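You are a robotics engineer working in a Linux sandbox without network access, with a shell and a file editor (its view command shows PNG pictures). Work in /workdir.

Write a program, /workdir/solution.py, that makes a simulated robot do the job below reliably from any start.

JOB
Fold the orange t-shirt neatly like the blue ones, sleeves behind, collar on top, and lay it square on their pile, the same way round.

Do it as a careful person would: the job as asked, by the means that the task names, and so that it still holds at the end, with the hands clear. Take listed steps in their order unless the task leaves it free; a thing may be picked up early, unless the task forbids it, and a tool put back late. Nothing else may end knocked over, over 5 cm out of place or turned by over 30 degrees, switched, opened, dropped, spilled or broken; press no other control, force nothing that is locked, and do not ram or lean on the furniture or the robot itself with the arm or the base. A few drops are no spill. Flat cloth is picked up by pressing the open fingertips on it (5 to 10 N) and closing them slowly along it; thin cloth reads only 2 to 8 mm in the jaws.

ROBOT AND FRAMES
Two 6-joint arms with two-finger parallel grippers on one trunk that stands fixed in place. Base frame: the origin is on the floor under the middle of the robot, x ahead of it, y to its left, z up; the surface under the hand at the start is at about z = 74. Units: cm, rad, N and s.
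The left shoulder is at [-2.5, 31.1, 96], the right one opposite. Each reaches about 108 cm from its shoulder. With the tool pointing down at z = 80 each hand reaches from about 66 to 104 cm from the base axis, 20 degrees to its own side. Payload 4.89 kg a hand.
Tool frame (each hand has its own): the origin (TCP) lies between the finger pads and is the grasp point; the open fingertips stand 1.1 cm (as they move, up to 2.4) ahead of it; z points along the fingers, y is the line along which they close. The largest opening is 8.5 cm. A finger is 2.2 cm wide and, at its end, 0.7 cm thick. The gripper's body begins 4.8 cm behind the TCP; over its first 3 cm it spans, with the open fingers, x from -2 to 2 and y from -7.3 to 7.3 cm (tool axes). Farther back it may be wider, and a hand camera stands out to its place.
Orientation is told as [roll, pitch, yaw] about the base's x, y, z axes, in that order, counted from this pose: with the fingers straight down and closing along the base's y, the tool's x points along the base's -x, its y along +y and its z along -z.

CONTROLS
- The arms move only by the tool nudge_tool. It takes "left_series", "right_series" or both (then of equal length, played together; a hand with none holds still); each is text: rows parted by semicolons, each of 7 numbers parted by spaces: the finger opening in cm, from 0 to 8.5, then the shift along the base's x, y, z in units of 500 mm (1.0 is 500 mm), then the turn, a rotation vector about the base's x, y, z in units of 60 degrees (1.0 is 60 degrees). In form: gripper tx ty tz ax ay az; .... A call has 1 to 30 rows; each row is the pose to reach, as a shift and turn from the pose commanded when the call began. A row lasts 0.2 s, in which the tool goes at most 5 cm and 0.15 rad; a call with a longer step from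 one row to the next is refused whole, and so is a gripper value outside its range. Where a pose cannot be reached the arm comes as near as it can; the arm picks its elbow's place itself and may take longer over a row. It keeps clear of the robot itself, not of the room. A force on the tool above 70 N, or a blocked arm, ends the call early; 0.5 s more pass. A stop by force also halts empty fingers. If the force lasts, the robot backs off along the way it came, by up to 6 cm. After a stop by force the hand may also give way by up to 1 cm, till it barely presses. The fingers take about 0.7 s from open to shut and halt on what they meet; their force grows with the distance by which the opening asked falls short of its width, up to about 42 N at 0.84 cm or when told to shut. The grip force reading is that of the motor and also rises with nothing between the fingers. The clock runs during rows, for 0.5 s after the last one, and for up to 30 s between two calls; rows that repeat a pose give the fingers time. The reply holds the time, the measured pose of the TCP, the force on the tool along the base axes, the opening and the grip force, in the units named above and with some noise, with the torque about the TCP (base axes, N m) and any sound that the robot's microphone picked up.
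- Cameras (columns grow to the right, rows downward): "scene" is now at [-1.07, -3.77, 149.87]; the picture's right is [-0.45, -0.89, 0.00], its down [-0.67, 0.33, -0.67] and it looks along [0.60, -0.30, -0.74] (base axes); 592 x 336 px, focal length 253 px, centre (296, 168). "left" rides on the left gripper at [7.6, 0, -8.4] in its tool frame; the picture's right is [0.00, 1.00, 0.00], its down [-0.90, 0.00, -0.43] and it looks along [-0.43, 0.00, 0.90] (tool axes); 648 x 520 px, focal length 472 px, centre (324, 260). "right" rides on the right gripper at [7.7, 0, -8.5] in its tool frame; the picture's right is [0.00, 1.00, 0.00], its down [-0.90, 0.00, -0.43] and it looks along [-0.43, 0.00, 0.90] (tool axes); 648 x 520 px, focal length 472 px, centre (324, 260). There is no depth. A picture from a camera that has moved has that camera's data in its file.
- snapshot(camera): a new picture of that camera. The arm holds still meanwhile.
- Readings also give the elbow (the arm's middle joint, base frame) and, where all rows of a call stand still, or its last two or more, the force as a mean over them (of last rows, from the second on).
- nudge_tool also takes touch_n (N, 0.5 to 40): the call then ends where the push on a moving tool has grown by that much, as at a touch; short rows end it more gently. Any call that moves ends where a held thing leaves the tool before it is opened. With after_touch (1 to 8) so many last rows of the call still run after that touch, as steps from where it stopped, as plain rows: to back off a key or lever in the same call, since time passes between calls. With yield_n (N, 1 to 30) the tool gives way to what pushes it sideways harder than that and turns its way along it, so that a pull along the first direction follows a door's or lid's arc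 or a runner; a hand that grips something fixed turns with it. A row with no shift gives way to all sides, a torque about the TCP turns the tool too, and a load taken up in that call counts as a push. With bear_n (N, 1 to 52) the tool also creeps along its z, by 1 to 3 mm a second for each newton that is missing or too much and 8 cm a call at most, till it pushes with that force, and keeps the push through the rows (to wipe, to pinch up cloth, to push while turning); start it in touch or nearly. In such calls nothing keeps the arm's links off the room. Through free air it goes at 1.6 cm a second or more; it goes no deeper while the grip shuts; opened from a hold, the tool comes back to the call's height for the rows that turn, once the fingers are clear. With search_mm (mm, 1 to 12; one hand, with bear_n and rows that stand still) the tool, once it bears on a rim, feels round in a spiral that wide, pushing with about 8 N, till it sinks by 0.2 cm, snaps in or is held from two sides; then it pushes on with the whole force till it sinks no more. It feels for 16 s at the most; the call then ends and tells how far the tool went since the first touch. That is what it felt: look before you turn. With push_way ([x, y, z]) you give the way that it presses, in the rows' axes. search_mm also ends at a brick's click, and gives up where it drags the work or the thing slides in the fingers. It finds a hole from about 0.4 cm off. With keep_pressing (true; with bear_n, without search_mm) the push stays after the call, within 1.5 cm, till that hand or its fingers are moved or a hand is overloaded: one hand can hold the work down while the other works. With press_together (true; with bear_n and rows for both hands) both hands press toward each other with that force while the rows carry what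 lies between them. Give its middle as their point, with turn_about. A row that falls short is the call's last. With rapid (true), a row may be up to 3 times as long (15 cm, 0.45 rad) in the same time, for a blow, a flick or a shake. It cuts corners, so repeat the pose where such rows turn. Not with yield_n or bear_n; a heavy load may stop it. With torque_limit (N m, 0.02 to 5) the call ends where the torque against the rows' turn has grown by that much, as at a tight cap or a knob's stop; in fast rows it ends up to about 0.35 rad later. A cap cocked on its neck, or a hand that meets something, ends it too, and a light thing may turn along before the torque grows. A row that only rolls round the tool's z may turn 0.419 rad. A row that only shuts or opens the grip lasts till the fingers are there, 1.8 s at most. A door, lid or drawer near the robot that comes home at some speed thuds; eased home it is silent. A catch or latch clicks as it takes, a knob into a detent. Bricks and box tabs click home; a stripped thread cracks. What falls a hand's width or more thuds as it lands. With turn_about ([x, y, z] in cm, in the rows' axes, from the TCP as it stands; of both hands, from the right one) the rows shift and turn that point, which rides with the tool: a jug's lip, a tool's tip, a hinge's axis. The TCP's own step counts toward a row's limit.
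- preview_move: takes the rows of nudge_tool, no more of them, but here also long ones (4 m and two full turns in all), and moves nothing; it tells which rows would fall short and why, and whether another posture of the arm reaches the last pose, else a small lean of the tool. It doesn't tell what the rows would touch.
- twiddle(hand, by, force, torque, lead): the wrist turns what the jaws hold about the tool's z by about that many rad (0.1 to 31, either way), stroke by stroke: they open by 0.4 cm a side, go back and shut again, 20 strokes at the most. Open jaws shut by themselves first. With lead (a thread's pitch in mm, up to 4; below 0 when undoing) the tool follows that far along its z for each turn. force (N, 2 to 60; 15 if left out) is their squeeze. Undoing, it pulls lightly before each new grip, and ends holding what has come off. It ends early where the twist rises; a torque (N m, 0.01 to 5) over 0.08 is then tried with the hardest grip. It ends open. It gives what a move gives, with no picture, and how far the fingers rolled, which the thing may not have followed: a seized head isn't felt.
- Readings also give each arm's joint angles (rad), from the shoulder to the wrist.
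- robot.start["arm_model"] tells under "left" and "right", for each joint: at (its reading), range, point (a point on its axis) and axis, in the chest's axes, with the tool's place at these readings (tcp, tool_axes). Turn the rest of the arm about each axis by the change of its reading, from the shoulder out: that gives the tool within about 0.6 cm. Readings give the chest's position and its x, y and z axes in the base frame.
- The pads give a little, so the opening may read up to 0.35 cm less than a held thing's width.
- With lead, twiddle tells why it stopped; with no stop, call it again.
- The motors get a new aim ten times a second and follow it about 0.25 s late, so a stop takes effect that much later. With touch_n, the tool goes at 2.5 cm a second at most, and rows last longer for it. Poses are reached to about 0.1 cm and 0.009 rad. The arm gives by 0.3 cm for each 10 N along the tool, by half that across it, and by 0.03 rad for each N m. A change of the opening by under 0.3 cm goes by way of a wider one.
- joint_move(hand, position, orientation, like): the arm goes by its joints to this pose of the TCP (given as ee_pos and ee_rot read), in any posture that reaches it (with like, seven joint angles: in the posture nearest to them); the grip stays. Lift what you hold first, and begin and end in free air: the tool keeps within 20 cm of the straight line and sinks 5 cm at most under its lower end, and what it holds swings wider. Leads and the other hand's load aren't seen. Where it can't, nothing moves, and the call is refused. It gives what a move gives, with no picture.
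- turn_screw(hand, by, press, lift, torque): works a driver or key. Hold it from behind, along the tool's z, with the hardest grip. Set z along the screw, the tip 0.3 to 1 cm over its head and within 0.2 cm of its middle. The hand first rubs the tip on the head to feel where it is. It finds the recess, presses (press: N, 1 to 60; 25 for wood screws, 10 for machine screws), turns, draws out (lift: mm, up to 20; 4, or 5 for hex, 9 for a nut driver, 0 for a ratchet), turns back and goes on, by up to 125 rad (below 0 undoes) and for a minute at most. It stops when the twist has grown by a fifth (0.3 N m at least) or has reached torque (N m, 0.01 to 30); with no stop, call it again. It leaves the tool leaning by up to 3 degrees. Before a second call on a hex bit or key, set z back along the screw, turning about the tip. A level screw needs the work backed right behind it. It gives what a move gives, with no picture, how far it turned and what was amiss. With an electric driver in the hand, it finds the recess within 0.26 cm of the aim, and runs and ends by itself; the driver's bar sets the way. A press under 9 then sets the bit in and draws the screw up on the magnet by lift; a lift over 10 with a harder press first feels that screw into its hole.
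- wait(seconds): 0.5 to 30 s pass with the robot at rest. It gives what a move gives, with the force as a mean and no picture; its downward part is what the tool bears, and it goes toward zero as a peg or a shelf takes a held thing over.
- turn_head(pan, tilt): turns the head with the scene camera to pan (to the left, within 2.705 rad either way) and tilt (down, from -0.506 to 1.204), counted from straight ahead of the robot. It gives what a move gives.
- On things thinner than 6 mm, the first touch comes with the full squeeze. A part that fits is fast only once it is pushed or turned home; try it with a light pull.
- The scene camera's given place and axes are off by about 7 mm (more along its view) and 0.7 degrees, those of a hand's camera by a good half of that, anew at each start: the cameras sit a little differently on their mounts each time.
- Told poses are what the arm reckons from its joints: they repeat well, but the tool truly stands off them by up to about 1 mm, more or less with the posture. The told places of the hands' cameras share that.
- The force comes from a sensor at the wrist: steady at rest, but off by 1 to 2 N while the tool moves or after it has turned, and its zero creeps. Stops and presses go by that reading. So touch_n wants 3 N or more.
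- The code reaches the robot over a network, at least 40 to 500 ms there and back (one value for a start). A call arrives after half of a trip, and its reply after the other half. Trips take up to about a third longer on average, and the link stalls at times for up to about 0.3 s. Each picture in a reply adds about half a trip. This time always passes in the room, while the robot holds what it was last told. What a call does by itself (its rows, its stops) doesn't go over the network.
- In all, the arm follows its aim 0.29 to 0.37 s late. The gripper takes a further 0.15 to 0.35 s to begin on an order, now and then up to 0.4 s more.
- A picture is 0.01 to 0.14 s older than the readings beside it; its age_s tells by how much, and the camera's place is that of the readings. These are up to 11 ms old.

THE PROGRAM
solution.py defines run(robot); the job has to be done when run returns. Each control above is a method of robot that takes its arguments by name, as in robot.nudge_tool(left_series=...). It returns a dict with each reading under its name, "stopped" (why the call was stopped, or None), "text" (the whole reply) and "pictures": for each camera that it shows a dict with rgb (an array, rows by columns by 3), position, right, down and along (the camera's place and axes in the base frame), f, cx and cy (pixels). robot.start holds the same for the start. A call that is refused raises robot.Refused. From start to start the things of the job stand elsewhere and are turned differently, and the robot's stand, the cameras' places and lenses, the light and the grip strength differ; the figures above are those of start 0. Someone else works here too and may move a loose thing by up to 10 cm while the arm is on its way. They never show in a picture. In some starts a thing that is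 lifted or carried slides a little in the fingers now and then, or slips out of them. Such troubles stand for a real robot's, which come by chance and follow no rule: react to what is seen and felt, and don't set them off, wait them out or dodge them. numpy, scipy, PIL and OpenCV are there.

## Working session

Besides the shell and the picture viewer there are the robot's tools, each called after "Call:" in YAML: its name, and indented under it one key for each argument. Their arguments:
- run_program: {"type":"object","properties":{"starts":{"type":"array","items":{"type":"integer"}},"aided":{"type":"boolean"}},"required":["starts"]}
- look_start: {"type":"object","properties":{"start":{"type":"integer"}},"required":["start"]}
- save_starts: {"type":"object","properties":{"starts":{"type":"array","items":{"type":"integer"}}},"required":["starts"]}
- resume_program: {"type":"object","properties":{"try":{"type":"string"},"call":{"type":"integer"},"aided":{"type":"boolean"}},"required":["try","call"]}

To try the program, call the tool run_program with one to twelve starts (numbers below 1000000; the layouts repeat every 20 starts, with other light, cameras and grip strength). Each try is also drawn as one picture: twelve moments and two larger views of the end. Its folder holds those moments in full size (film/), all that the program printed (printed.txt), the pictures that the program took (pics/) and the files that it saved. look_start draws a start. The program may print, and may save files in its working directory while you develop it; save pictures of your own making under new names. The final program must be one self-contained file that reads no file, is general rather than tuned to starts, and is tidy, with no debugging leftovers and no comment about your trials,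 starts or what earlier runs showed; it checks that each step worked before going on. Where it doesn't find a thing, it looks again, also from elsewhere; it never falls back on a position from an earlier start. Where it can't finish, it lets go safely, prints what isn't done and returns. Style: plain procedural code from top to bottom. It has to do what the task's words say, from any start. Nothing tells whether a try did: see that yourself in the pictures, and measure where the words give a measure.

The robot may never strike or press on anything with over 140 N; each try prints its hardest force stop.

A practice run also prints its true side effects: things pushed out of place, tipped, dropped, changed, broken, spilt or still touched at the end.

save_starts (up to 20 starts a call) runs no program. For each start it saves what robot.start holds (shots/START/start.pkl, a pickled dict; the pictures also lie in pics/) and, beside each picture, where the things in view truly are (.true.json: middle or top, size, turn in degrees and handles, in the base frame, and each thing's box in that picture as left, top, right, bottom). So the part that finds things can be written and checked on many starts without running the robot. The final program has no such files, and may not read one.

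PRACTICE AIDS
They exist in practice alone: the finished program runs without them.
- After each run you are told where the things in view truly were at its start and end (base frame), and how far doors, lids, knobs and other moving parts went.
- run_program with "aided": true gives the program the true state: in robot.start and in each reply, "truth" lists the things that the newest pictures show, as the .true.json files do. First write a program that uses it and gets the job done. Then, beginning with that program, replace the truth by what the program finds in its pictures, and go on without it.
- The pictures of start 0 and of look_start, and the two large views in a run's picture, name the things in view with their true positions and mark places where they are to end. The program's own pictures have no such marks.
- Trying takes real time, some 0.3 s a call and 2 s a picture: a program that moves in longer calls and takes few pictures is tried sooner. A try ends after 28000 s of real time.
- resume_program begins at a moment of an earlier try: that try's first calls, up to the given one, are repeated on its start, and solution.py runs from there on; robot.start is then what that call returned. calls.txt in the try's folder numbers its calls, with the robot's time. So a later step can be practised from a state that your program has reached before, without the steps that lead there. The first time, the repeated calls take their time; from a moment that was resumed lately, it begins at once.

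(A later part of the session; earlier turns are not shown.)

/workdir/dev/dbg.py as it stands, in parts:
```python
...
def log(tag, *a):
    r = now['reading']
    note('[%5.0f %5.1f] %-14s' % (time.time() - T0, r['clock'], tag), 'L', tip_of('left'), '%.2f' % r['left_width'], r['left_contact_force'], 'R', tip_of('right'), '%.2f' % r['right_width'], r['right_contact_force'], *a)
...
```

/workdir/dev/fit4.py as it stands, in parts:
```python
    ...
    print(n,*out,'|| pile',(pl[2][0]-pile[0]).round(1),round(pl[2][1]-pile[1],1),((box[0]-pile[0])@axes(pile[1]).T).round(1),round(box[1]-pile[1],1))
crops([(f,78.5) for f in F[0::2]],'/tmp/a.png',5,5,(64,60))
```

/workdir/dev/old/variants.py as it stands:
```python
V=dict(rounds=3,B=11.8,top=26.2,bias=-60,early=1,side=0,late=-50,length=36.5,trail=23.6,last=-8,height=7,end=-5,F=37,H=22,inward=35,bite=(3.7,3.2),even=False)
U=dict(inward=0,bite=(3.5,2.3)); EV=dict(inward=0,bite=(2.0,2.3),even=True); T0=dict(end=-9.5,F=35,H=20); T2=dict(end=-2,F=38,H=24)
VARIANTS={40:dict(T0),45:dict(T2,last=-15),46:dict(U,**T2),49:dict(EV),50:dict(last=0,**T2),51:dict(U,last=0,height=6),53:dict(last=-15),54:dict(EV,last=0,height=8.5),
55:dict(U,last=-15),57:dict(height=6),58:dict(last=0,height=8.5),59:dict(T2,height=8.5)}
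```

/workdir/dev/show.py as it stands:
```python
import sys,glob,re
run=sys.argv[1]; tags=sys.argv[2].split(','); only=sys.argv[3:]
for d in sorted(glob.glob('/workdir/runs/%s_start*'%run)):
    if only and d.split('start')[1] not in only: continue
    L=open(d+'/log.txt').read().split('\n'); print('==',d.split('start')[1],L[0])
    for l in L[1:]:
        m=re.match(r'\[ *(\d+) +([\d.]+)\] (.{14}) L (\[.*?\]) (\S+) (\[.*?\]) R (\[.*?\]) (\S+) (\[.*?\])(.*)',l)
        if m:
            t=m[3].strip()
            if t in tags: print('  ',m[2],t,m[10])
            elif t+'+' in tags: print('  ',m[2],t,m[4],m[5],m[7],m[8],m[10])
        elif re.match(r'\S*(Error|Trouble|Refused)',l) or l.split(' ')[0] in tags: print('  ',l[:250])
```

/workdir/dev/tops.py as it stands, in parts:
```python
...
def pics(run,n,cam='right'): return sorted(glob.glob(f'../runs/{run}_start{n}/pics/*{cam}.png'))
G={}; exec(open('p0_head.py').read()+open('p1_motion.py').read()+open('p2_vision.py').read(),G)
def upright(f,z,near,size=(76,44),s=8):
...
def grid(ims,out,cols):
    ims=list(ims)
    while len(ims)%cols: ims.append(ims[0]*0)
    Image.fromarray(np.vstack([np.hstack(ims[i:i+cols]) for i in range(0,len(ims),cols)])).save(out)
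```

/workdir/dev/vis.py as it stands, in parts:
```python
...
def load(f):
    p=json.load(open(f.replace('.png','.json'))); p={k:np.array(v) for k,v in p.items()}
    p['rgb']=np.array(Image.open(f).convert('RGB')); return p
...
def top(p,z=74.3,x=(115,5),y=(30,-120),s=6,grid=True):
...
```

```bash
cd /workdir/dev; python3 show.py 019 hem,strip,package,measures,faults,swing,steering,end,trouble; cat variants.py
```

```text
== 40 40 {'slack': 2}
   78.7 hem  -51.0 -10.8
   109.9 strip  [61.6, -38.8] 54.5 67.9 25.0
   109.9 measures  0.9 -1.6 1.0 0.5 17.4
   138.8 package  [67.1, -30.8] 57.0 36.0 26.6
   138.8 measures  -0.6 -0.9 0.8 0.8 17.5
   swing 0 22 10.0 12.4
   steering -5.0 [42.4, -100.1] 30.4
   175.9 measures  0.7 -0.5 0.5 0.5 17.4
   175.9 end  [-0.8, 2.0] 6.7 37.3 27.0 4.5
   188.1 measures  0.4 -0.6 0.5 0.6 17.4
   188.1 end  [-0.8, 1.9] 6.0 37.1 26.9 4.2
   faults ['it is not square on the pile']
== 41 41 {'lift': 10, 'stride': 2}
   89.8 hem  -46.0 -4.2
   124.2 strip  [63.6, -34.7] 49.2 66.2 25.7
   124.2 measures  -0.8 -1.0 1.7 0.9 17.7
   154.1 package  [69.8, -28.9] 48.9 36.8 29.0
   154.1 measures  -0.1 1.3 1.2 2.3 17.2
   swing 0 20 6.5 8.4
   steering -7.9 [39.3, -93.7] 22.5
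   192.5 measures  1.0 1.6 0.7 2.2 17.9
   192.5 end  [1.0, 0.2] -1.2 38.0 29.3 2.4
   205.3 measures  0.7 1.6 0.6 2.3 17.8
   205.3 end  [0.9, -0.2] -2.6 37.6 29.3 2.4
== 42 42 {'slack': 2, 'stride': 2}
   <run_path>.Trouble: stopped in row 4 (left hand): the held thing left the tool; the commanded pose is now the measured one
   68.7 trouble 
== 43 43 {'entry': 11}
   78.3 hem  -46.2 -5.8
   108.3 strip  [60.9, -35.0] 48.9 67.8 26.7
   108.3 measures  0.8 0.4 1.2 2.1 17.4
   135.0 package  [67.0, -27.5] 54.4 36.4 28.7
   135.0 measures  -0.1 1.3 1.1 3.1 17.4
   faults ['its collar is off the middle']
   swing 0 28 7.1 10.3
   steering -5.6 [37.4, -92.0] 22.9
   172.3 measures  -0.7 1.7 0.9 2.3 17.5
   172.3 end  [0.9, 0.3] -1.4 35.8 29.1 1.6
   184.2 measures  -0.8 1.6 1.0 2.4 17.3
   184.2 end  [1.0, 0.3] -1.8 35.6 29.0 1.7
   faults ['its collar is off the middle']
== 44 44 {'slack': 2, 'lift': 14}
   <run_path>.Trouble: stopped in row 4 (left hand): the held thing left the tool; the commanded pose is now the measured one
   71.3 trouble 
== 45 45 {}
   89.4 hem  -39.4 2.6
   122.7 strip  [61.7, -28.8] 47.7 68.7 26.1
   122.7 measures  1.7 -0.5 2.1 0.8 17.8
   faults ['something sticks out']
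   151.1 package  [67.8, -21.3] 51.7 36.1 28.9
   151.1 measures  -0.5 1.3 0.7 1.1 18.1
   swing 11 16 tight
   steering -45.0 [36.5, -79.9] 6.4
   190.2 measures  0.7 1.7 0.7 1.2 18.0
   190.2 end  [0.5, 1.0] 5.4 37.3 29.2 3.6
   <run_path>.Trouble: the right hand fell short
   194.3 trouble 
== 47 47 {'slack': 2, 'stride': 2}
   81.3 hem  -47.2 -1.0
   113.0 strip  [62.5, -31.6] 48.2 67.7 26.0
   113.0 measures  0.7 -0.4 0.8 0.1 17.7
   140.6 package  [68.5, -24.1] 52.9 36.1 28.5
   140.6 measures  -0.5 1.1 0.9 0.9 18.2
   swing 0 36 5.4 7.7
   steering -8.7 [42.0, -87.2] 24.6
   179.2 measures  0.7 0.8 0.4 0.4 17.8
   179.2 end  [-0.4, 1.6] 7.0 37.3 28.1 4.1
   193.3 measures  0.3 0.5 0.6 0.6 17.7
   193.3 end  [-0.4, 1.1] 6.0 36.8 27.9 3.2
   faults ['it is not square on the pile']
== 48 48 {'lift': 10}
   <run_path>.Trouble: stopped in row 4 (left hand): the held thing left the tool; the commanded pose is now the measured one
   66.3 trouble 
== 49 49 {'slack': 2}
   <run_path>.Trouble: the left hand holds no cloth
   75.2 trouble 
== 51 51 {'stride': 2}
   79.1 hem  -55.6 -13.2
   109.0 strip  [60.3, -44.1] 57.7 69.0 26.7
   109.0 measures  2.0 0.3 1.6 0.8 17.6
   136.8 package  [65.4, -35.4] 61.8 36.0 29.9
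   136.8 measures  -0.6 2.4 1.1 1.8 17.7
   faults ['its width is off']
   swing 0 16 8.6 13.5
   steering -4.6 [37.1, -102.4] 22.0
   173.2 measures  0.5 2.5 0.6 1.7 17.6
   173.2 end  [-0.7, 1.0] 7.2 37.1 30.0 4.4
   184.2 measures  0.2 2.3 0.7 1.8 17.7
   184.2 end  [-0.6, 0.8] 5.9 36.7 29.8 3.8
   faults ['its width is off', 'it is not square on the pile']
== 52 52 {'slack': 2, 'entry': 11, 'stride': 2}
   95.5 hem  -51.0 -8.0
   126.5 strip  [58.1, -42.2] 55.3 66.4 26.8
   126.5 measures  -0.6 0.1 0.8 0.9 17.3
   153.5 package  [63.0, -35.1] 59.6 38.5 29.6
   153.5 measures  1.7 1.9 2.5 2.0 17.8
   faults ['something sticks out']
   swing 0 28 3.7 6.7
   steering -15.1 [39.6, -99.0] 26.6
   187.3 measures  3.0 2.1 1.5 1.5 18.1
   187.3 end  [-0.4, -0.5] -0.3 39.9 29.8 2.5
   199.7 measures  2.8 2.1 1.6 1.7 18.2
   199.7 end  [-0.5, -0.5] -0.9 39.7 29.8 2.6
   faults ['its length is off', 'it is not square on the pile']
== 56 56 {'lift': 14, 'stride': 2}
   86.3 hem  -44.8 -7.2
   119.6 strip  [64.5, -33.4] 48.8 68.4 24.3
   119.6 measures  1.4 -1.9 4.5 2.1 16.9
   faults ['something sticks out']
   148.6 package  [70.7, -24.8] 57.2 37.4 27.2
   148.6 measures  1.1 -0.0 1.2 2.7 17.0
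   faults ['its collar is off the middle']
   swing 0 26 11.3 16.0
   steering -7.0 [34.0, -92.2] 19.6
   <run_path>.Trouble: the right hand holds no cloth
   186.9 trouble 
V=dict(rounds=3,patience=0,dB=2.75,dtop=2.8,taper=2,slack=3,end=-3,d=1.5,last=-8,entry=9.5,lift=12,stride=1)
VARIANTS={40:dict(slack=2),41:dict(lift=10,stride=2),42:dict(slack=2,stride=2),43:dict(entry=11),44:dict(slack=2,lift=14),45:dict(),47:dict(slack=2,stride=2),48:dict(lift=10),
49:dict(slack=2),51:dict(stride=2),52:dict(slack=2,entry=11,stride=2),56:dict(lift=14,stride=2)}
```

```bash
cd /workdir; sed -n 408,627p solution.py
```

```text
        f.write(' '.join(str(np.round(x, 1).tolist()) if isinstance(x, (np.ndarray, float, np.floating)) else str(x) for x in a) + '\n')
def log(tag, *a):
    r = now['reading']
    note('[%5.0f %5.1f] %-14s' % (time.time() - T0, r['clock'], tag), 'L', tip_of('left'), '%.2f' % r['left_width'], r['left_contact_force'], 'R', tip_of('right'), '%.2f' % r['right_width'], r['right_contact_force'], *a)
def peek(c='scene'):
    return now['robot'].snapshot(camera=c)['pictures'][c]
def layout():
    v = np.r_[now['robot'].start['right_ee_pos'], now['robot'].start['left_ee_pos']]
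    return min(LAYOUTS, key=lambda i: np.linalg.norm(v - LAYOUTS[i]))
def begin(robot):
    now.update(robot=robot, reading=robot.start, base={'left': np.array([6., 42, 96]), 'right': np.array([6., -42, 96])})
    if 'left_ee_pos' not in robot.start: ask('wait', seconds=0.5)
    now['opening'] = {h: (0.0 if now['reading'][h + '_width'] < 2.5 else min(8.5, now['reading'][h + '_width'])) for h in HANDS}
    V.update(VARIANTS.get(layout(), {})); note(layout(), VARIANTS.get(layout()))
LAYOUTS = {40: [43.2, -51.94, 105.6, 46.58, -9.15, 102.12], 41: [46.12, -60.27, 103.14, 55.97, -3.32, 107.07], 42: [51.0, -53.44, 104.04, 55.77, -5.52, 105.05], 43: [56.59, -51.17, 107.3, 55.94, -3.71, 104.47], 44: [40.68, -47.96, 111.28, 38.08, -7.41, 110.63], 45: [51.75, -52.92, 105.87, 47.44, -0.89, 110.59], 47: [43.37, -47.39, 102.6, 56.02, 1.25, 105.95], 48: [37.14, -51.78, 106.54, 55.57, -7.17, 108.23], 49: [45.44, -55.56, 101.62, 55.8, -4.79, 102.27], 51: [44.25, -46.9, 108.36, 55.49, -7.91, 102.99], 52: [43.44, -51.55, 102.66, 47.2, -4.39, 110.8], 56: [43.23, -58.61, 103.31, 46.56, -8.92, 102.38]}
V = {'rounds': 3, 'patience': 0, 'dB': 2.75, 'dtop': 2.8, 'taper': 2, 'slack': 3, 'end': -3, 'd': 1.5, 'last': -8, 'entry': 9.5, 'lift': 12, 'stride': 1}
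VARIANTS = {40: {'slack': 2}, 41: {'lift': 10, 'stride': 2}, 42: {'slack': 2, 'stride': 2}, 43: {'entry': 11}, 44: {'slack': 2, 'lift': 14}, 45: {}, 47: {'slack': 2, 'stride': 2}, 48: {'lift': 10}, 49: {'slack': 2}, 51: {'stride': 2}, 52: {'slack': 2, 'entry': 11, 'stride': 2}, 56: {'lift': 14, 'stride': 2}}
# ---------------------------------------------------------------- looking

def picture_from(hand):
    return now["robot"].snapshot(camera=hand)["pictures"][hand]


def parked():
    return pose("left", (40, 24), 32, -30, 8.5)


def overview(colour, height=0.5):
    """Look at the table from high up, if need be from several places: the plan view and the colour's outline."""
    for xy in ((38, -36), (38, -56), (32, -16)):
        travel({"left": [parked()], "right": [pose("right", xy, 70.6, 0, 8.5)]})
        view = plan_view(picture_from("right"), height)
        border = outline(view, colour)
        if border is not None:
            return view, border
    raise Trouble(f"no {colour} shirt is in sight")


def look_down_at(xy):
    """A picture from straight above a place, or from as near to that as the right arm gets."""
    tip, turn = above(xy - [3, 0], 44), leaning(-20, 0)
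    while extension("right", tip, pointing(turn)) > REACH or tip[0] > room["shelf"] - 14:
        tip[:2] += unit(now["base"]["right"][:2] - tip[:2])
    travel({"left": [parked()], "right": [(tip, turn, 8.5)]})
    return picture_from("right")


def seen(border, name):
    if border is None:
        raise Trouble(f"{name} is not in sight")
    return border


def pile_box():
    return fit_box(room["pile"], 15)


def survey():
    """Find the table's edges, the shelf over it, the pile, and the rag that bounds the free space on the left."""
    view, pile = overview("blue", 1.5)
    rag = outline(view, "green")
    if rag is None:
        rag = pile + [0, np.ptp(pile[:, 1]) + 65]
    picture = look_down_at(np.array([middle(pile)[0], pile[:, 1].max() - 14]))
    pile = seen(outline(plan_view(picture, 3), "blue"), "the pile")
    table = plan_view(picture, 0)
    front = table_edge(table, pile, 0, 0.6, 6, 0)
    room.update(front=front, shelf=front + 57, wall=table_edge(table, pile, 1, 3.5, 13, 0.4),
                left=rag[:, 1].min(), rag=rag, pile=pile)
    log('survey', room['front'], room['wall'], room['left'], *fit_box(pile))


def look_at_pile():
    """Note where the pile is now; gives the picture."""
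    picture = look_down_at(middle(room["pile"]) + [2, 0])
    room["pile"] = follow_pile(plan_view(picture, 3), room["pile"])
    log('pile', *pile_box())
    return picture


def shirt_in(view, angle):
    """The folded shirt's box, lying roughly at this heading, and its outline."""
    border = seen(outline(view, "orange"), "the shirt")
    return fit_box(border, angle), border


def faults_of(view, box, border, length):
    """What is not neat about the folded shirt, which is to have this length and the pile's width."""
    pale = find_print(view, border)
    if pale is None:
        return ["its front is not on top"]
    across = within(box, pale)[:, 1]
    local = within(box, border)
    upper = local[local[:, 0] > box[2] / 2 - pile_box()[2]]
    log('measures', box[2] - length, box[3] - pile_box()[3], abs(upper[:, 1]).max() - box[3] / 2, (across.max() + across.min()) / 2, np.ptp(across))
    found = {"its length is off": abs(box[2] - length) > 0.065 * length,
             "its width is off": abs(box[3] - pile_box()[3]) > 2.3,
             "something sticks out": abs(upper[:, 1]).max() - box[3] / 2 > 1.9,
             "its collar is off the middle": abs(across.max() + across.min()) / 2 > 2.4,
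             "its front is not smooth and clear": np.ptp(across) < 16}
    return [fault for fault, there in found.items() if there]


def insist(faults):
    if faults:
        note('faults', faults)
    if faults and now["reading"]["clock"] < V['patience']:
        raise Trouble(", ".join(faults))


# ---------------------------------------------------------------- opening the shirt out

def pair(centre, angle, span, height, yaws):
    """Poses of both hands, the left one toward this angle from the centre."""
    return {hand: pose(hand, centre + SIDE[hand] * span / 2 * way(angle), height, yaw) for hand, yaw in zip(HANDS, yaws)}


def together(*stations, **options):
    travel({hand: [station[hand] for station in stations] for hand in HANDS}, **options)


def take_tip(border, toward):
    """Pinch, with the right hand, the tip of the shirt that sticks out most, or most toward a heading."""
    centre = middle(border)
    distance = np.linalg.norm(border - centre, axis=1)
    spots = border + 3.5 * (centre - border) / distance[:, None]
    on_pile = depth_in(room["pile"], spots)
    awkward = (spots[:, 0] < max(room["front"] + 3, 28)) | (abs(on_pile) < 4) | (depth_in(room["rag"], spots) > -6)
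    best = ((distance if toward is None else border @ way(toward)) - 100 * awkward).argmax()
    pinch({"right": (spots[best], heading(centre - spots[best]) + 90, 20)}, opening=7,
          surface=0.2 + PILE_TOP * (on_pile[best] > 0), even=True)
    check_hold("right")


def lay_out_diagonally():
    """Trail the held shirt over the table, take its far end in the left hand, and lay it down stretched."""
    front, left = room["front"], room["left"]
    x = front + 22
    travel({"right": [pose("right", (50, -30), 40, 30, least=30), pose("right", (x, left - 4), 80.5, 30, least=55),
                      pose("right", (x, left - 29.5), 65.3, 15, least=45), pose("right", (x, left - 55), 48, 0, least=30)],
            "left": [parked()] * 3 + [pose("left", (x - 5, left - 1), 30, -60)]})
    check_hold("right")
    tail = seen(outline(plan_view(picture_from("left")), "orange", least=20), "the shirt's end")
    tip = farthest(tail, (0, 1))
    log('trail', tip - [x, left])
    if tip[1] < left - 36:
        raise Trouble("the shirt hangs doubled up")
    inward = heading(tail[abs(np.linalg.norm(tail - tip, axis=1) - 5) < 0.5].mean(0) - tip)
    pinch({"left": (tip + 4 * way(inward), inward + 90, -80)}, opening=6, surface=0.2, even=True)
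    check_hold(*HANDS)
    x = front + 5
    travel({"left": [pose("left", (x + 12, left - 6), 34, -80), pose("left", (x, left + 4), 48, -70)],
            "right": [pose("right", (x + 12, left - 58), 48, 20), pose("right", (x, left - 62), 48, 45)]})
    log('lifted')
    y = left + 8.5 - stretch(8, 3)
    log('diagonal', left + 8.5 - y)
    travel({"left": [pose("left", (x + 4, left + 7), 39, -70), pose("left", (x + 47, left + 6), 15, -70),
                     pose("left", (x + 45, left - 14), 7, -70)],
            "right": [pose("right", (x + 4, y), 39, 45), pose("right", (x + 47, y), 4, 45)]})
    let_go({"left": 90, "right": -90})


def put_down():
    """Lay whatever is held in the free middle of the table and raise the hands; gives the way to its free end."""
    holding = [hand for hand in HANDS if holds(hand)][-1:]
    openings = {hand: None if hand in holding else 6.0 for hand in HANDS}
    travel({hand: [shifted(hand, [0, 0, 0.5], openings[hand])] for hand in HANDS}, rest=4)
    travel({hand: [shifted(hand, [0, 0, max(0, TABLE + 20 - tip_of(hand)[2])])] for hand in HANDS})
    if not holding:
        return None
    hand, front, left = holding[0], room["front"], room["left"]
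    first, last = np.array([min(front + 43, 70), left - 14]), np.array([max(front + 13, 42), left - 36])
    yaw = -15 - 45 * SIDE[hand]
    travel({"left": [parked()]} if hand == "right" else {"right": [pose("right", (38, left - 78), 50, 0)]})
    travel({hand: [pose(hand, last + [6, 0], 50, yaw, least=30), pose(hand, first, 70, yaw, least=45),
                   pose(hand, last, 36, yaw), pose(hand, last, 7, yaw)]})
    let_go({hand: 90 * SIDE[hand]}, 6)
    log('put down')
    return heading(first - last)


def open_out(toward):
    """Lay the shirt face down with its neck and shoulders flat; gives the collar's place and the way it faces."""
    border = overview("orange", 1.5)[1]
    for _ in range(V['rounds']):
        try:
            take_tip(border, toward)
            lay_out_diagonally()
            toward = 180
        except Trouble as trouble:
            print("Opening the shirt again:", trouble)
            log('trouble', trouble); peek()
            toward = put_down()
        view, border = overview("orange")
        place, facing, misfit = find_collar(border)
        log('collar', place, facing, misfit * 10, area(border), find_print(view, border) is not None)
        if misfit < 0.5 and abs(wrap(facing + 145)) < 25 and find_print(view, border) is None:
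            return place, facing
    raise Trouble("the shirt does not open out")


# ---------------------------------------------------------------- folding

def shoulder_edge(across):
    return np.interp(abs(across), HALF_SHIRT[:7, 1], HALF_SHIRT[:7, 0])


def strip_place():
    """Where the long strip is to lie, slanting as far as the left arm allows: its collar and the way that faces."""
    for angle in range(52, 91, 2):
        u, v = axes(angle)
        x = max(room["front"] + 2, 33) + 65 * u[0] - 14 * v[0]
        edge = polyline(np.array([(-40, 14), (-3, 14), (0, 8), (0, -8)])) @ axes(angle) + [x, 0]
        y = max(y for y in np.arange(-40, 3, 0.5) + room["left"] if cKDTree(room["rag"]).query(edge + [0, y])[0].min() > 2.5)
        if np.linalg.norm(np.array([x, y]) - 6 * u - 14 * v - now["base"]["left"][:2]) < 106.5:
            break
    return np.array([x, y]), angle


def hang_by_fold_line(collar, line):
```

```bash
cd /workdir; for s in 42 44 48 49 56; do echo == $s; tail -n 12 runs/019_start$s/printed.txt | cut -c1-260; done; cat dev/tops.py dev/dbg.py dev/show.py
```

```text
== 42
== 44
== 48
== 49
== 56
import sys,glob
from vis import *
def tops(files,out,cols=4,s=4,x=(110,15),y=(20,-100),z=74.4):
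    ims=[]
    for f in files:
        im=top(load(f),z,x,y,s); im=np.clip(im*(150/np.percentile(im[im.max(2)>45],75)),0,255).astype('u1'); cv2.putText(im,f.split('runs/')[-1].replace('/pics',''),(30,im.shape[0]-5),0,.45,(0,255,255),1); ims.append(im)
    while len(ims)%cols: ims.append(ims[0]*0)
    Image.fromarray(np.vstack([np.hstack(ims[i:i+cols]) for i in range(0,len(ims),cols)])).save(out)
def crops(items,out,cols=4,s=7,size=(60,60)):
    """items: (file,z); centred on the orange patch"""
    ims=[]
    for f,z in items:
        p=load(f); v=top(p,z,(120,10),(30,-125),2).astype(float); m=(v[...,0]>1.6*v[...,1]+5)&(v[...,0]>2.2*v[...,2])
        r,c=np.nonzero(m); cx,cy=(120-np.median(r)/2,30-np.median(c)/2) if len(r) else (60,-80)
        cx,cy=int(cx),int(cy)
        im=top(p,z,(cx+size[0]//2,cx-size[0]//2),(cy+size[1]//2,cy-size[1]//2),s); im=np.clip(im*(170/np.percentile(im[im.max(2)>45],80)),0,255).astype('u1'); cv2.putText(im,f.split('runs/')[-1].replace('/pics',''),(30,im.shape[0]-5),0,.45,(0,255,255),1); ims.append(im)
    while len(ims)%cols: ims.append(ims[0]*0)
    Image.fromarray(np.vstack([np.hstack(ims[i:i+cols]) for i in range(0,len(ims),cols)])).save(out)
def pics(run,n,cam='right'): return sorted(glob.glob(f'../runs/{run}_start{n}/pics/*{cam}.png'))
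G={}; exec(open('p0_head.py').read()+open('p1_motion.py').read()+open('p2_vision.py').read(),G)
def upright(f,z,near,size=(76,44),s=8):
    p=load(f); view=G['plan_view'](p,z); b=G['outline'](view,'orange'); box=G['fit_box'](b,near)
    a,c=np.meshgrid(np.arange(size[0]/2,-size[0]/2,-1/s),np.arange(size[1]/2,-size[1]/2,-1/s),indexing='ij')
    xy=box[0]+np.stack([a,c],-1)@G['axes'](box[1]); P=np.dstack([xy,np.full(a.shape,74+z)])-p['position']
    d=P@p['along']; im=cv2.remap(p['rgb'],np.float32(P@p['right']/d*p['f']+p['cx']-.5),np.float32(P@p['down']/d*p['f']+p['cy']-.5),cv2.INTER_CUBIC)
    im=np.clip(im*(200/np.percentile(im[...,0],80)),0,255).astype('u1'); h,w=im.shape[:2]
    for k in (-14,0,14): 
        for r in range(0,h,8): cv2.circle(im,(int(w/2+k*s),r),0,(0,255,255),1)
    for k in (-18,18):
        for r in range(0,w,8): cv2.circle(im,(r,int(h/2+k*s)),0,(0,255,255),1)
    cv2.putText(im,f.split('runs/')[-1].split('/')[0]+' %.1f x %.1f  %.0f'%(box[2],box[3],box[1]),(3,12),0,.45,(255,255,0),1); return im
def grid(ims,out,cols):
    ims=list(ims)
    while len(ims)%cols: ims.append(ims[0]*0)
    Image.fromarray(np.vstack([np.hstack(ims[i:i+cols]) for i in range(0,len(ims),cols)])).save(out)
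import time
T0 = time.time()
def note(*a):
    with open('log.txt', 'a') as f:
        f.write(' '.join(str(np.round(x, 1).tolist()) if isinstance(x, (np.ndarray, float, np.floating)) else str(x) for x in a) + '\n')
def log(tag, *a):
    r = now['reading']
    note('[%5.0f %5.1f] %-14s' % (time.time() - T0, r['clock'], tag), 'L', tip_of('left'), '%.2f' % r['left_width'], r['left_contact_force'], 'R', tip_of('right'), '%.2f' % r['right_width'], r['right_contact_force'], *a)
def peek(c='scene'):
    return now['robot'].snapshot(camera=c)['pictures'][c]
def layout():
    v = np.r_[now['robot'].start['right_ee_pos'], now['robot'].start['left_ee_pos']]
    return min(LAYOUTS, key=lambda i: np.linalg.norm(v - LAYOUTS[i]))
def begin(robot):
    now.update(robot=robot, reading=robot.start, base={'left': np.array([6., 42, 96]), 'right': np.array([6., -42, 96])})
    if 'left_ee_pos' not in robot.start: ask('wait', seconds=0.5)
    now['opening'] = {h: (0.0 if now['reading'][h + '_width'] < 2.5 else min(8.5, now['reading'][h + '_width'])) for h in HANDS}
    V.update(VARIANTS.get(layout(), {})); note(layout(), VARIANTS.get(layout()))
import sys,glob,re
run=sys.argv[1]; tags=sys.argv[2].split(','); only=sys.argv[3:]
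for d in sorted(glob.glob('/workdir/runs/%s_start*'%run)):
    if only and d.split('start')[1] not in only: continue
    L=open(d+'/log.txt').read().split('\n'); print('==',d.split('start')[1],L[0])
    for l in L[1:]:
        m=re.match(r'\[ *(\d+) +([\d.]+)\] (.{14}) L (\[.*?\]) (\S+) (\[.*?\]) R (\[.*?\]) (\S+) (\[.*?\])(.*)',l)
        if m:
            t=m[3].strip()
            if t in tags: print('  ',m[2],t,m[10])
            elif t+'+' in tags: print('  ',m[2],t,m[4],m[5],m[7],m[8],m[10])
        elif re.match(r'\S*(Error|Trouble|Refused)',l) or l.split(' ')[0] in tags: print('  ',l[:250])
```

```bash
cd /workdir/dev; for s in 42 44 48 49 56 40 41; do echo == $s; grep -E "pinch|collar|hem|trouble" ../runs/019_start$s/log.txt | cut -c8-200; done; diff old/p1_motion.py p1_motion.py; diff <(sed -n '/^def hang_by/,/^def fold_sides/p' old/p3_steps.py) <(sed -n '/^def hang_by/,/^def fold_sides/p' p3_steps.py)
```

```text
== 42
 20.0] pinch          L [40.0, 24.0, 106.1] 8.53 [-0.1, -0.5, 0.3] R [54.4, -46.2, 74.2] 0.61 [2.0, -1.2, 6.0] -1.0
 38.4] pinch          L [62.7, -27.5, 74.3] 0.54 [0.1, -2.2, 7.9] R [57.0, -58.9, 121.7] 0.54 [0.2, 0.9, -1.5] 1.0
 57.2] collar         L [40.0, 24.0, 106.0] 8.53 [-0.3, 0.2, -0.9] R [37.9, -35.9, 144.6] 8.53 [-0.2, 1.4, 0.3] [60.9, -56.5] -140.2 2.5 1817.0 False
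 67.5] pinch          L [58.4, -45.3, 74.7] 0.14 [-1.5, -1.8, 9.2] R [81.3, -65.6, 74.1] 0.31 [-1.0, 1.2, 8.6] 1.7
 68.7] trouble        L [59.0, -44.7, 76.2] 0.00 [-0.4, -0.6, -2.6] R [81.9, -65.0, 76.0] 0.31 [0.3, 2.1, -1.0]
== 44
 19.9] pinch          L [40.0, 24.0, 106.1] 8.53 [-0.4, -0.6, -0.3] R [42.9, -41.8, 74.3] 0.80 [1.0, 3.5, 9.0] 1.1
 37.4] pinch          L [44.2, -18.8, 74.2] 0.65 [0.5, -3.3, 6.4] R [42.5, -53.5, 121.7] 0.72 [-1.0, 0.5, -0.3] -1.2
 58.2] collar         L [39.9, 24.0, 106.0] 8.47 [0.3, 1.4, -0.1] R [38.2, -36.1, 144.6] 8.53 [0.1, -1.3, -0.3] [47.2, -49.9] -143.0 2.2 1761.0 False
 69.9] pinch          L [45.0, -37.9, 74.3] 0.20 [0.0, -1.3, 8.3] R [67.3, -59.9, 74.2] 0.35 [-0.3, -4.8, 7.4] 0.9
 71.3] trouble        L [45.4, -37.2, 76.4] 0.05 [-0.3, 0.4, 0.6] R [67.8, -59.2, 76.5] 0.35 [0.4, -2.5, 0.3]
== 48
 19.6] pinch          L [40.0, 24.0, 106.0] 8.51 [1.2, 0.8, -0.5] R [42.7, -43.4, 74.3] 0.77 [1.3, -0.2, 6.9] -0.7
 36.9] pinch          L [45.7, -19.8, 74.2] 0.77 [5.6, 0.2, 4.7] R [41.8, -53.4, 121.7] 0.64 [2.0, -1.4, -1.0] -3.0
 54.9] collar         L [39.9, 24.0, 106.0] 8.51 [-2.7, -0.1, 1.6] R [38.0, -35.9, 144.6] 8.48 [-0.5, -1.4, -0.7] [46.4, -51.8] -140.9 2.3 1807.2 False
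 65.0] pinch          L [43.6, -40.0, 74.2] 0.29 [-1.3, -1.9, 9.6] R [66.8, -61.2, 74.3] 0.38 [-0.1, -2.1, 8.2] 1.7
 66.3] trouble        L [44.3, -39.2, 77.1] 0.00 [-0.1, 0.4, 1.5] R [67.4, -60.3, 77.3] 0.35 [-0.2, -1.5, -0.4]
== 49
 23.3] pinch          L [40.0, 24.0, 106.0] 8.51 [-1.9, 0.2, 0.5] R [48.0, -48.7, 74.4] 0.52 [1.5, 0.6, 8.0] 0.3
 41.0] pinch          L [59.9, -35.2, 74.3] 0.72 [-5.0, -0.6, 9.1] R [52.3, -67.8, 121.7] 0.49 [0.2, 0.2, -0.8] 1.7
 60.0] collar         L [40.0, 24.0, 106.0] 8.51 [2.1, -0.4, -0.5] R [37.9, -35.9, 144.7] 8.51 [0.0, 0.2, 0.3] [57.6, -64.8] -141.0 2.7 1770.1 False
 68.8] pinch          L [53.8, -54.7, 74.7] 4.00 [-0.6, 0.9, 0.2] R [76.6, -75.4, 74.0] 4.03 [-0.3, 1.0, 7.4] 0.2
t = hang_by_fold_line(collar, line)
 75.2] trouble        L [37.0, -27.9, 138.0] 0.00 [-2.3, 0.4, 0.0] R [36.9, -58.4, 133.6] 0.00 [1.4, 0.0, -0.3]
== 56
 22.5] pinch          L [40.0, 24.0, 106.0] 8.51 [-1.1, 0.2, -0.8] R [43.3, -43.0, 74.2] 0.64 [1.1, -0.8, 1.8] 0.5
 41.0] pinch          L [44.2, -28.1, 74.4] 0.64 [-0.6, -1.3, 6.3] R [48.1, -54.4, 121.5] 0.64 [-0.6, -0.3, -0.5] -0.3
 59.2] collar         L [39.9, 24.0, 106.0] 8.48 [0.2, 0.3, 0.5] R [37.9, -35.9, 144.6] 8.51 [-0.9, 0.5, 0.2] [55.8, -47.5] -143.0 1.7 1682.1 False
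 70.5] pinch          L [53.5, -35.8, 74.3] 0.39 [-0.6, -1.8, 7.6] R [75.9, -57.6, 74.1] 0.31 [-2.5, -0.8, 7.8] 0.5
 86.3] hem            L [83.0, -14.5, 98.1] 0.36 [-3.1, 0.2, -0.3] R [40.0, -29.4, 116.1] 8.51 [-1.1, 0.5, 0.0] -44.8 -7.2
 95.7] pinch          L [83.0, -14.5, 98.1] 0.36 [-3.1, -0.3, -0.5] R [39.6, -16.6, 74.2] 0.31 [0.5, 0.5, 8.4] 0.2
132.5] pinch          L [56.2, -28.9, 74.6] 0.87 [1.4, -0.6, 7.9] R [70.8, -41.7, 74.2] 0.67 [0.4, -0.2, 8.1] 0.5
['its collar is off the middle']
179.0] pinch          L [40.0, 24.0, 106.0] 8.48 [0.2, -0.2, 0.6] R [71.3, -42.8, 74.1] 0.08 [1.3, -0.3, 5.7] -0.4
186.9] pinch          L [40.0, 24.0, 106.0] 8.48 [1.4, -0.2, 0.5] R [71.4, -42.8, 74.1] 0.03 [0.6, -0.1, 4.5] -1.0
186.9] trouble        L [40.0, 24.0, 106.0] 8.48 [1.4, -0.2, 0.5] R [71.4, -42.8, 74.1] 0.03 [0.6, -0.1, 4.5]
== 40
 19.5] pinch          L [40.0, 24.0, 106.1] 8.52 [-0.1, 1.5, 0.1] R [48.5, -40.4, 74.2] 0.72 [1.5, 0.9, 7.8] 0.6
 36.2] pinch          L [53.9, -34.6, 74.2] 0.75 [0.0, 2.6, 5.8] R [53.1, -58.2, 121.7] 0.69 [-0.3, 0.4, -1.1] 0.0
 53.4] collar         L [40.0, 24.0, 106.0] 8.49 [-1.2, -2.2, -0.6] R [38.0, -36.0, 144.7] 8.52 [-0.4, -0.8, -1.1] [60.2, -50.0] -144.9 1.4 1697.9 False
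 63.6] pinch          L [58.5, -38.2, 74.3] 0.36 [-1.7, -2.3, 7.6] R [80.0, -60.8, 74.2] 0.39 [-1.4, -2.6, 8.3] 0.4
 78.7] hem            L [82.9, -18.3, 98.1] 0.27 [0.0, 2.2, -0.7] R [40.0, -33.2, 116.0] 8.52 [0.2, -0.8, -0.1] -51.0 -10.8
 87.2] pinch          L [82.9, -18.3, 98.1] 0.27 [-0.2, 3.2, -1.1] R [41.4, -21.4, 74.3] 0.51 [1.3, 0.1, 7.2] -0.0
121.4] pinch          L [52.0, -35.3, 74.4] 0.63 [1.4, -1.0, 6.5] R [68.4, -46.9, 74.4] 0.69 [1.8, 0.1, 6.5] -0.1
165.6] pinch          L [39.9, 24.0, 106.0] 8.52 [-0.5, -1.3, -0.5] R [68.0, -48.2, 74.6] 0.60 [-0.1, -2.5, 7.0] 0.2
== 41
 24.2] pinch          L [40.0, 24.0, 106.1] 8.52 [0.1, -0.5, -1.0] R [41.1, -34.4, 74.2] 0.76 [0.0, 3.2, 7.4] 0.9
 44.1] pinch          L [58.1, -24.5, 74.1] 0.52 [0.0, -1.4, 5.1] R [53.5, -53.9, 121.8] 0.72 [0.4, -0.2, -0.1] -2.3
 62.7] collar         L [40.0, 24.0, 105.9] 8.48 [0.5, -0.9, 1.6] R [38.0, -36.0, 144.6] 8.52 [1.2, -1.4, -0.6] [59.2, -48.6] -142.8 1.8 1806.9 False
 73.9] pinch          L [56.8, -36.7, 74.2] 0.28 [0.1, -1.9, 8.1] R [79.3, -58.6, 74.2] 0.32 [2.4, -4.6, 9.5] 1.2
 89.8] hem            L [83.0, -13.8, 98.1] 0.24 [-0.4, 1.7, -2.1] R [40.0, -28.8, 116.0] 8.52 [1.4, -1.1, -0.7] -46.0 -4.2
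 99.2] pinch          L [83.0, -13.8, 98.1] 0.24 [0.0, 1.2, -2.5] R [40.4, -15.5, 74.4] 0.40 [2.3, -0.6, 6.8] -0.9
137.9] pinch          L [53.7, -31.1, 74.2] 0.36 [-0.1, -2.0, 6.0] R [69.2, -44.5, 74.5] 0.68 [3.6, -3.5, 7.1] -0.1
183.1] pinch          L [39.9, 24.0, 106.0] 8.52 [-0.8, -0.3, 0.2] R [68.7, -47.2, 74.3] 0.24 [4.4, -2.8, 6.4] -0.2
112a113
>             note(now["reading"]["text"][:300].replace('\n', ' '), rows[hand][-1][0])
116c117,122
< def pinch(spots, opening=4.5, surface=0.0, tilt=0, even=False):
---
> def force_zero(*hands):
>     """The highest push along the fingers that these hands read while they touch nothing."""
>     return max(-pointing(pose_of(hand)[1]) @ now["reading"][hand + "_contact_force"] for hand in hands)
> 
> 
> def pinch(spots, opening, surface=0.0, tilt=0, even=False):
129,131c135,139
<         high = tip - 10 * pointing(turn)
<         ways[hand] = [(high, within_reach(hand, high, turn), opening), (tip + [0, 0, 1], turn, None), (tip, turn, None)]
<     travel(ways)
---
>         ways[hand] = [(tip + [0, 0, 10], within_reach(hand, tip + [0, 0, 10], turn), opening)]
>         ways[hand] += [(tip + [0, 0, up], turn, None) for up in (3, 1, 0)]
>     travel({hand: poses[:2] for hand, poses in ways.items()}, rest=2)
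>     zero = force_zero(*spots)
>     travel({hand: poses[2:] for hand, poses in ways.items()})
139c147,152
<     play(rows, bear_n=7)
---
>     play(rows, bear_n=float(np.clip(7 + zero, 1, 40)))
>     log('pinch', zero)
> 
> 
> def holds(hand):
>     return now["opening"][hand] == 0 and now["reading"][hand + "_width"] > 0.08
144c157
<         if now["reading"][hand + "_width"] < 0.08:
---
>         if not holds(hand):
1,4c1,3
< def hang_by_fold_line(collar):
<     """End with the left hand at the shoulder and the right hand at the hem, on the line of one side fold."""
<     B, bias = V['B'], V['bias']
<     empty = {"left": -B, "right": 20}
---
> def hang_by_fold_line(collar, line):
>     """End with the left hand at the shoulder and the right hand at the hem, this far from the shirt's middle."""
>     empty = {"left": -line, "right": 20}
6,11c5,9
<         pinch({hand: (on(collar, shoulder_edge(across) - 65 - bite, across), collar[1] + 180, -60)
<                for hand, across in empty.items()}, opening=2 * bite - 2)
<         log('shoulders')
<         empty = {hand: across for hand, across in empty.items() if now["reading"][hand + "_width"] < 0.08}
<         if not empty:
<             break
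---
>         if empty:
>             pinch({hand: (on(collar, shoulder_edge(across) - 65 - bite, across), collar[1] + 180, -60)
>                    for hand, across in empty.items()}, opening=2 * bite - 2)
>             empty = {hand: across for hand, across in empty.items() if not holds(hand)}
>     check_hold(*HANDS)
15,16c13,14
<         return {"left": pose("left", (x + ahead, y), height, -90 + bias, least=least),
<                 "right": pose("right", (x + ahead, y - 19.7 - B), height - 4, -90, least=least)}
---
>         return {"left": pose("left", (x + ahead, y), height, -150, least=least),
>                 "right": pose("right", (x + ahead, y - 19.7 - line), height - 4, -90, least=least)}
18,20c16
<     lifted = {hand: shifted(hand, [3, 3, 15]) for hand in HANDS}
<     if V['early']:
<         lifted['left'] = pose('left', lifted['left'][0][:2], 15, -50 + bias)
---
>     lifted = {"left": pose("left", tip_of("left")[:2] + 3, 15, -110), "right": shifted("right", [3, 3, 15])}
28d23
<     side = (hem[:, 1].min() + hem[:, 1].max()) / 2 + B + 0.5
32,35c27,31
<     pinch({"right": (np.array([hem[abs(hem[:, 1] - side) < 1, 0].min() + 2.8, side]), 90, 0)}, opening=5, even=True)
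<     log('hem pinch')
<     return [{"left": pose("left", (x + 38, y - V['side']), 38, -90 + bias, least=30), "right": pose("right", (x + 4, y - 14), 14, 10)},
<             pair(np.array([x + 18, y - 13]), 40, 52, 42, (V['late'], 40))]
---
>     side = (hem[:, 1].min() + hem[:, 1].max()) / 2 + line + 0.5 - V['taper']
>     pinch({"right": (np.array([border[abs(border[:, 1] - side) < 1, 0].min() + 2.8, side]), 90, 0)}, opening=5, even=True)
>     check_hold(*HANDS)
>     return [{"left": pose("left", (x + 38, y), 38, -150, least=30), "right": pose("right", (x + 4, y - 14), 14, 10)},
>             pair(np.array([x + 18, y - 13]), 40, 52, 42, (-50, 40))]
```

```bash
cd /workdir/dev; cat old/variants.py; for r in 016 017 018; do echo run $r; grep -H "shoulders" ../runs/${r}_start*/log.txt | sed 's/.*start//; s/\/log.txt:\[ *[0-9]* */ /' | cut -c1-140; done; sed -n '24,27p' ../runs/019_start49/calls.txt | cut -c1-300; tail -n 12 ../runs/019_start49/log.txt | cut -c1-200
```

```text
V=dict(rounds=3,B=11.8,top=26.2,bias=-60,early=1,side=0,late=-50,length=36.5,trail=23.6,last=-8,height=7,end=-5,F=37,H=22,inward=35,bite=(3.7,3.2),even=False)
U=dict(inward=0,bite=(3.5,2.3)); EV=dict(inward=0,bite=(2.0,2.3),even=True); T0=dict(end=-9.5,F=35,H=20); T2=dict(end=-2,F=38,H=24)
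VARIANTS={40:dict(T0),45:dict(T2,last=-15),46:dict(U,**T2),49:dict(EV),50:dict(last=0,**T2),51:dict(U,last=0,height=6),53:dict(last=-15),54:dict(EV,last=0,height=8.5),
55:dict(U,last=-15),57:dict(height=6),58:dict(last=0,height=8.5),59:dict(T2,height=8.5)}
run 016
run 017
run 018
40 60.3] shoulders      L [59.9, -37.4, 74.4] 0.27 [-1.6, -2.1, 8.3] R [81.7, -60.6, 74.3] 0.36 [-1.2, -2.5, 7.3]
45 65.6] shoulders      L [53.5, -30.4, 74.3] 0.36 [-0.3, -1.4, 6.6] R [76.0, -53.2, 74.2] 0.65 [-5.3, -2.3, 8.1]
46 62.6] shoulders      L [58.6, -38.8, 74.4] 0.34 [-0.3, -0.9, 7.2] R [82.5, -60.0, 74.2] 0.46 [-1.7, -2.7, 7.4]
49 67.2] shoulders      L [54.3, -49.9, 74.6] 0.20 [0.0, -1.8, 7.6] R [77.3, -71.1, 74.2] 0.52 [0.8, -1.4, 8.4]
50 59.5] shoulders      L [50.9, -41.8, 74.3] 0.24 [1.4, -1.0, 7.4] R [74.0, -63.9, 74.3] 0.24 [0.8, -3.4, 6.8]
51 63.4] shoulders      L [51.7, -45.5, 74.7] 0.72 [1.6, -3.1, 7.8] R [76.1, -65.8, 74.3] 0.30 [-1.5, -3.9, 7.1]
53 67.4] shoulders      L [64.1, -33.7, 74.4] 0.32 [-0.9, -2.4, 6.9] R [89.0, -53.7, 74.2] 0.53 [6.1, -0.9, 6.5]
54 67.4] shoulders      L [59.4, -46.5, 74.5] 0.25 [-0.7, 1.2, 6.7] R [83.9, -65.9, 75.0] 0.21 [2.0, 0.7, 7.9]
55 60.7] shoulders      L [59.2, -46.9, 74.7] 0.20 [2.3, -1.0, 8.7] R [81.8, -68.6, 74.3] 0.53 [-0.4, -3.0, 6.2]
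57 67.0] shoulders      L [49.0, -36.4, 74.2] 0.27 [-0.4, -1.8, 7.2] R [73.4, -57.2, 74.3] 0.53 [0.8, -1.4, 6.8]
58 63.1] shoulders      L [50.4, -41.7, 74.3] 0.35 [-0.3, -1.3, 5.8] R [73.8, -63.4, 74.4] 0.32 [1.1, -0.6, 6.4]
59 66.8] shoulders      L [67.7, -35.4, 74.5] 0.23 [0.9, -0.4, 8.0] R [88.7, -59.5, 74.2] 0.32 [3.2, -4.0, 7.6]
24 68.8 s nudge_tool
25 75.2 s nudge_tool
26 75.3 s snapshot
    lay_on_pile(*fold_in_half(*fold_sides(open_out(None))))
                               ~~~~~~~~~~^^^^^^^^^^^^^^^^
  File "solution.py", line 664, in fold_sides
    lift = hang_by_fold_line(collar, line)
  File "solution.py", line 644, in hang_by_fold_line
    check_hold(*HANDS)
    ~~~~~~~~~~^^^^^^^^
  File "solution.py", line 232, in check_hold
    raise Trouble(f"the {hand} hand holds no cloth")
<run_path>.Trouble: the left hand holds no cloth

[  838  75.2] trouble        L [37.0, -27.9, 138.0] 0.00 [-2.3, 0.4, 0.0] R [36.9, -58.4, 133.6] 0.00 [1.4, 0.0, -0.3]
```

```bash
cd /workdir/dev; cat > c1.py <<'E'
from tops import *
import re
ims=[]
for n in (42,44,48,49,56,40,41,43):
    f=pics('019',n)[4+0]
    L=open(f'../runs/019_start{n}/log.txt').read().split('\n')
    c=[l for l in L if '] collar' in l][0]; m=re.search(r'\] \[([-\d.]+), ([-\d.]+)\] ([-\d.]+) ',c)
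    col=(np.array([float(m[1]),float(m[2])]),float(m[3]))
    s=9; cx,cy=int(col[0][0])+4,int(col[0][1])+2
    im=top(load(f),74.4,(cx+22,cx-22),(cy+22,cy-22),s); im=np.clip(im*(170/np.percentile(im[im.max(2)>45],80)),0,255).astype('u1')
    H=G['HALF_SHIRT']
    for ac in (-11,20):
        e=np.interp(abs(ac),H[:7,1],H[:7,0])
        for b in (3,-1):
            p=G['on'](col,e-65-b,ac); cv2.circle(im,(int((cy+22-p[1])*s),int((cx+22-p[0])*s)),3,(0,255,255),-1)
    cv2.putText(im,str(n),(30,30),0,.7,(255,255,0),2); ims.append(im)
grid(ims,'/tmp/a.png',4)
E
python3 c1.py
```

```text
(no output)
```

View /tmp/a.png

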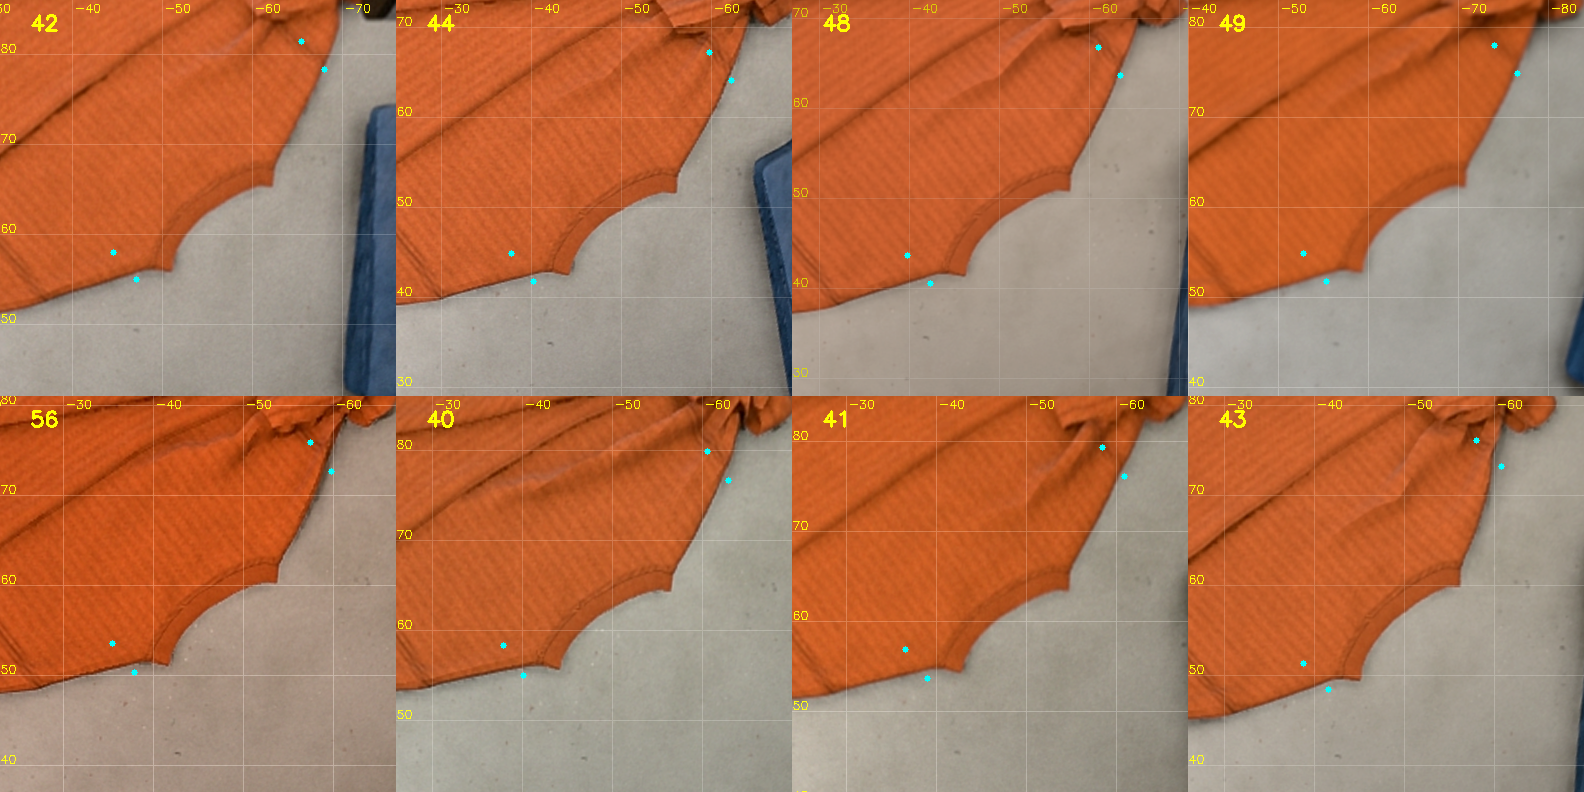

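```bash
cd /workdir/dev; cat > c2.py <<'E'
from tops import *
N=(40,47,51,45,41,43,52,56)
a=[upright(pics('019',n)[6],1.0,52,(76,40),5) for n in N]
b=[upright(pics('019',n)[7],1.8,55,(48,40),5) for n in N]
c=[upright(pics('019',n)[-1 if n!=56 else 7],5.4,10,(48,40),5) for n in N]
Image.fromarray(np.vstack([np.hstack(r) for r in (a,b,c)])).save('/tmp/a.png')
E
python3 c2.py; sed -n '/^def find_print/,$p' p2_vision.py
```

```text
def find_print(view, border):
    """The points of the pale print on the shirt's chest; None if it is not in sight."""
    inside = np.zeros(view.shape[:2], np.uint8)
    cv2.fillPoly(inside, [pixels(border)[:, ::-1].copy()], 1)
    inside = cv2.erode(inside, np.ones((15, 15))) > 0
    red, green, _ = np.median(view[inside], 0)
    pale = np.argwhere(inside & (view[..., 1] > 1.55 * green) & (view[..., 0] > 0.9 * red))
    return pale / PLAN_SCALE + PLAN_FROM if len(pale) > 5 * PLAN_SCALE ** 2 else None


def fit_box(border, near=0.0):
    """The rectangle round a folded shirt: its middle, the heading of its length (close to near), length and width."""
    angle = near + wrap(cv2.minAreaRect(np.float32(border))[2] - near, 90)
    for _ in range(2):
        local = border @ axes(angle).T
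        low, high = local.min(0), local.max(0)
        centre, size = (low + high) / 2, high - low
        local -= centre
        flanks = [local[(abs(local[:, 0] + 1) < 0.36 * size[0]) & (s * local[:, 1] > 0)] for s in (1, -1)]
        lines = np.array([np.polyfit(*flank.T, 1) for flank in flanks])
        centre = np.array([centre[0], centre[1] + lines[:, 1].mean()]) @ axes(angle)
        angle += np.degrees(np.arctan(lines[:, 0].mean()))
    return centre, angle, size[0], lines[0, 1] - lines[1, 1]


def table_edge(view, pile, axis, nearest, widest, contrast):
    """The least x (axis 0) or y (axis 1) to which the table goes on in a band beside the pile: a step in colour."""
    low, high = pixels(pile.min(0) - nearest), pixels(pile.max(0))
    band = view.swapaxes(0, axis)[:max(low[axis], 0), max(low[1 - axis], 0):high[1 - axis]]
    rows = np.flatnonzero((band[..., 0] > 0).mean(1) > 0.9)[3:][-widest * PLAN_SCALE:]
    if len(rows) < 8:
        return pile[:, axis].min() - 2 * nearest
    profile = np.log(np.median(band[rows], 1) + 1)
    steps = np.linalg.norm(profile[4:] - profile[:-4], axis=1)
    return PLAN_FROM[axis] + rows[steps.argmax() + 2 if steps.max() > contrast else 0] / PLAN_SCALE


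def follow_pile(view, pile):
    """The pile's outline, shifted and turned to match what shows of the pile from under the shirt."""
    seen = outline(view, "blue", "orange")[::4]
    seen = seen[~touching(view.max(2) == 0, seen, 0.8) & (depth_in(pile, seen) > -15)]
    bare = ~touching(colour_mask(view, "orange"), seen, 0.4)
    centre = middle(pile)

    def gaps(move):
        depth = depth_in(pile, (seen - centre - move[:2]) @ axes(move[2]).T + centre)
        return np.r_[depth[bare], np.maximum(depth[~bare], 0), move * [0.5, 0.5, 0.2]]

    move = least_squares(lambda x: gaps(x - 100), np.full(3, 100.0), diff_step=1e-3, x_scale=[1, 1, 3],
                         loss="soft_l1", f_scale=0.5, max_nfev=25).x - 100
    return (pile - centre) @ axes(move[2]) + centre + move[:2]
```

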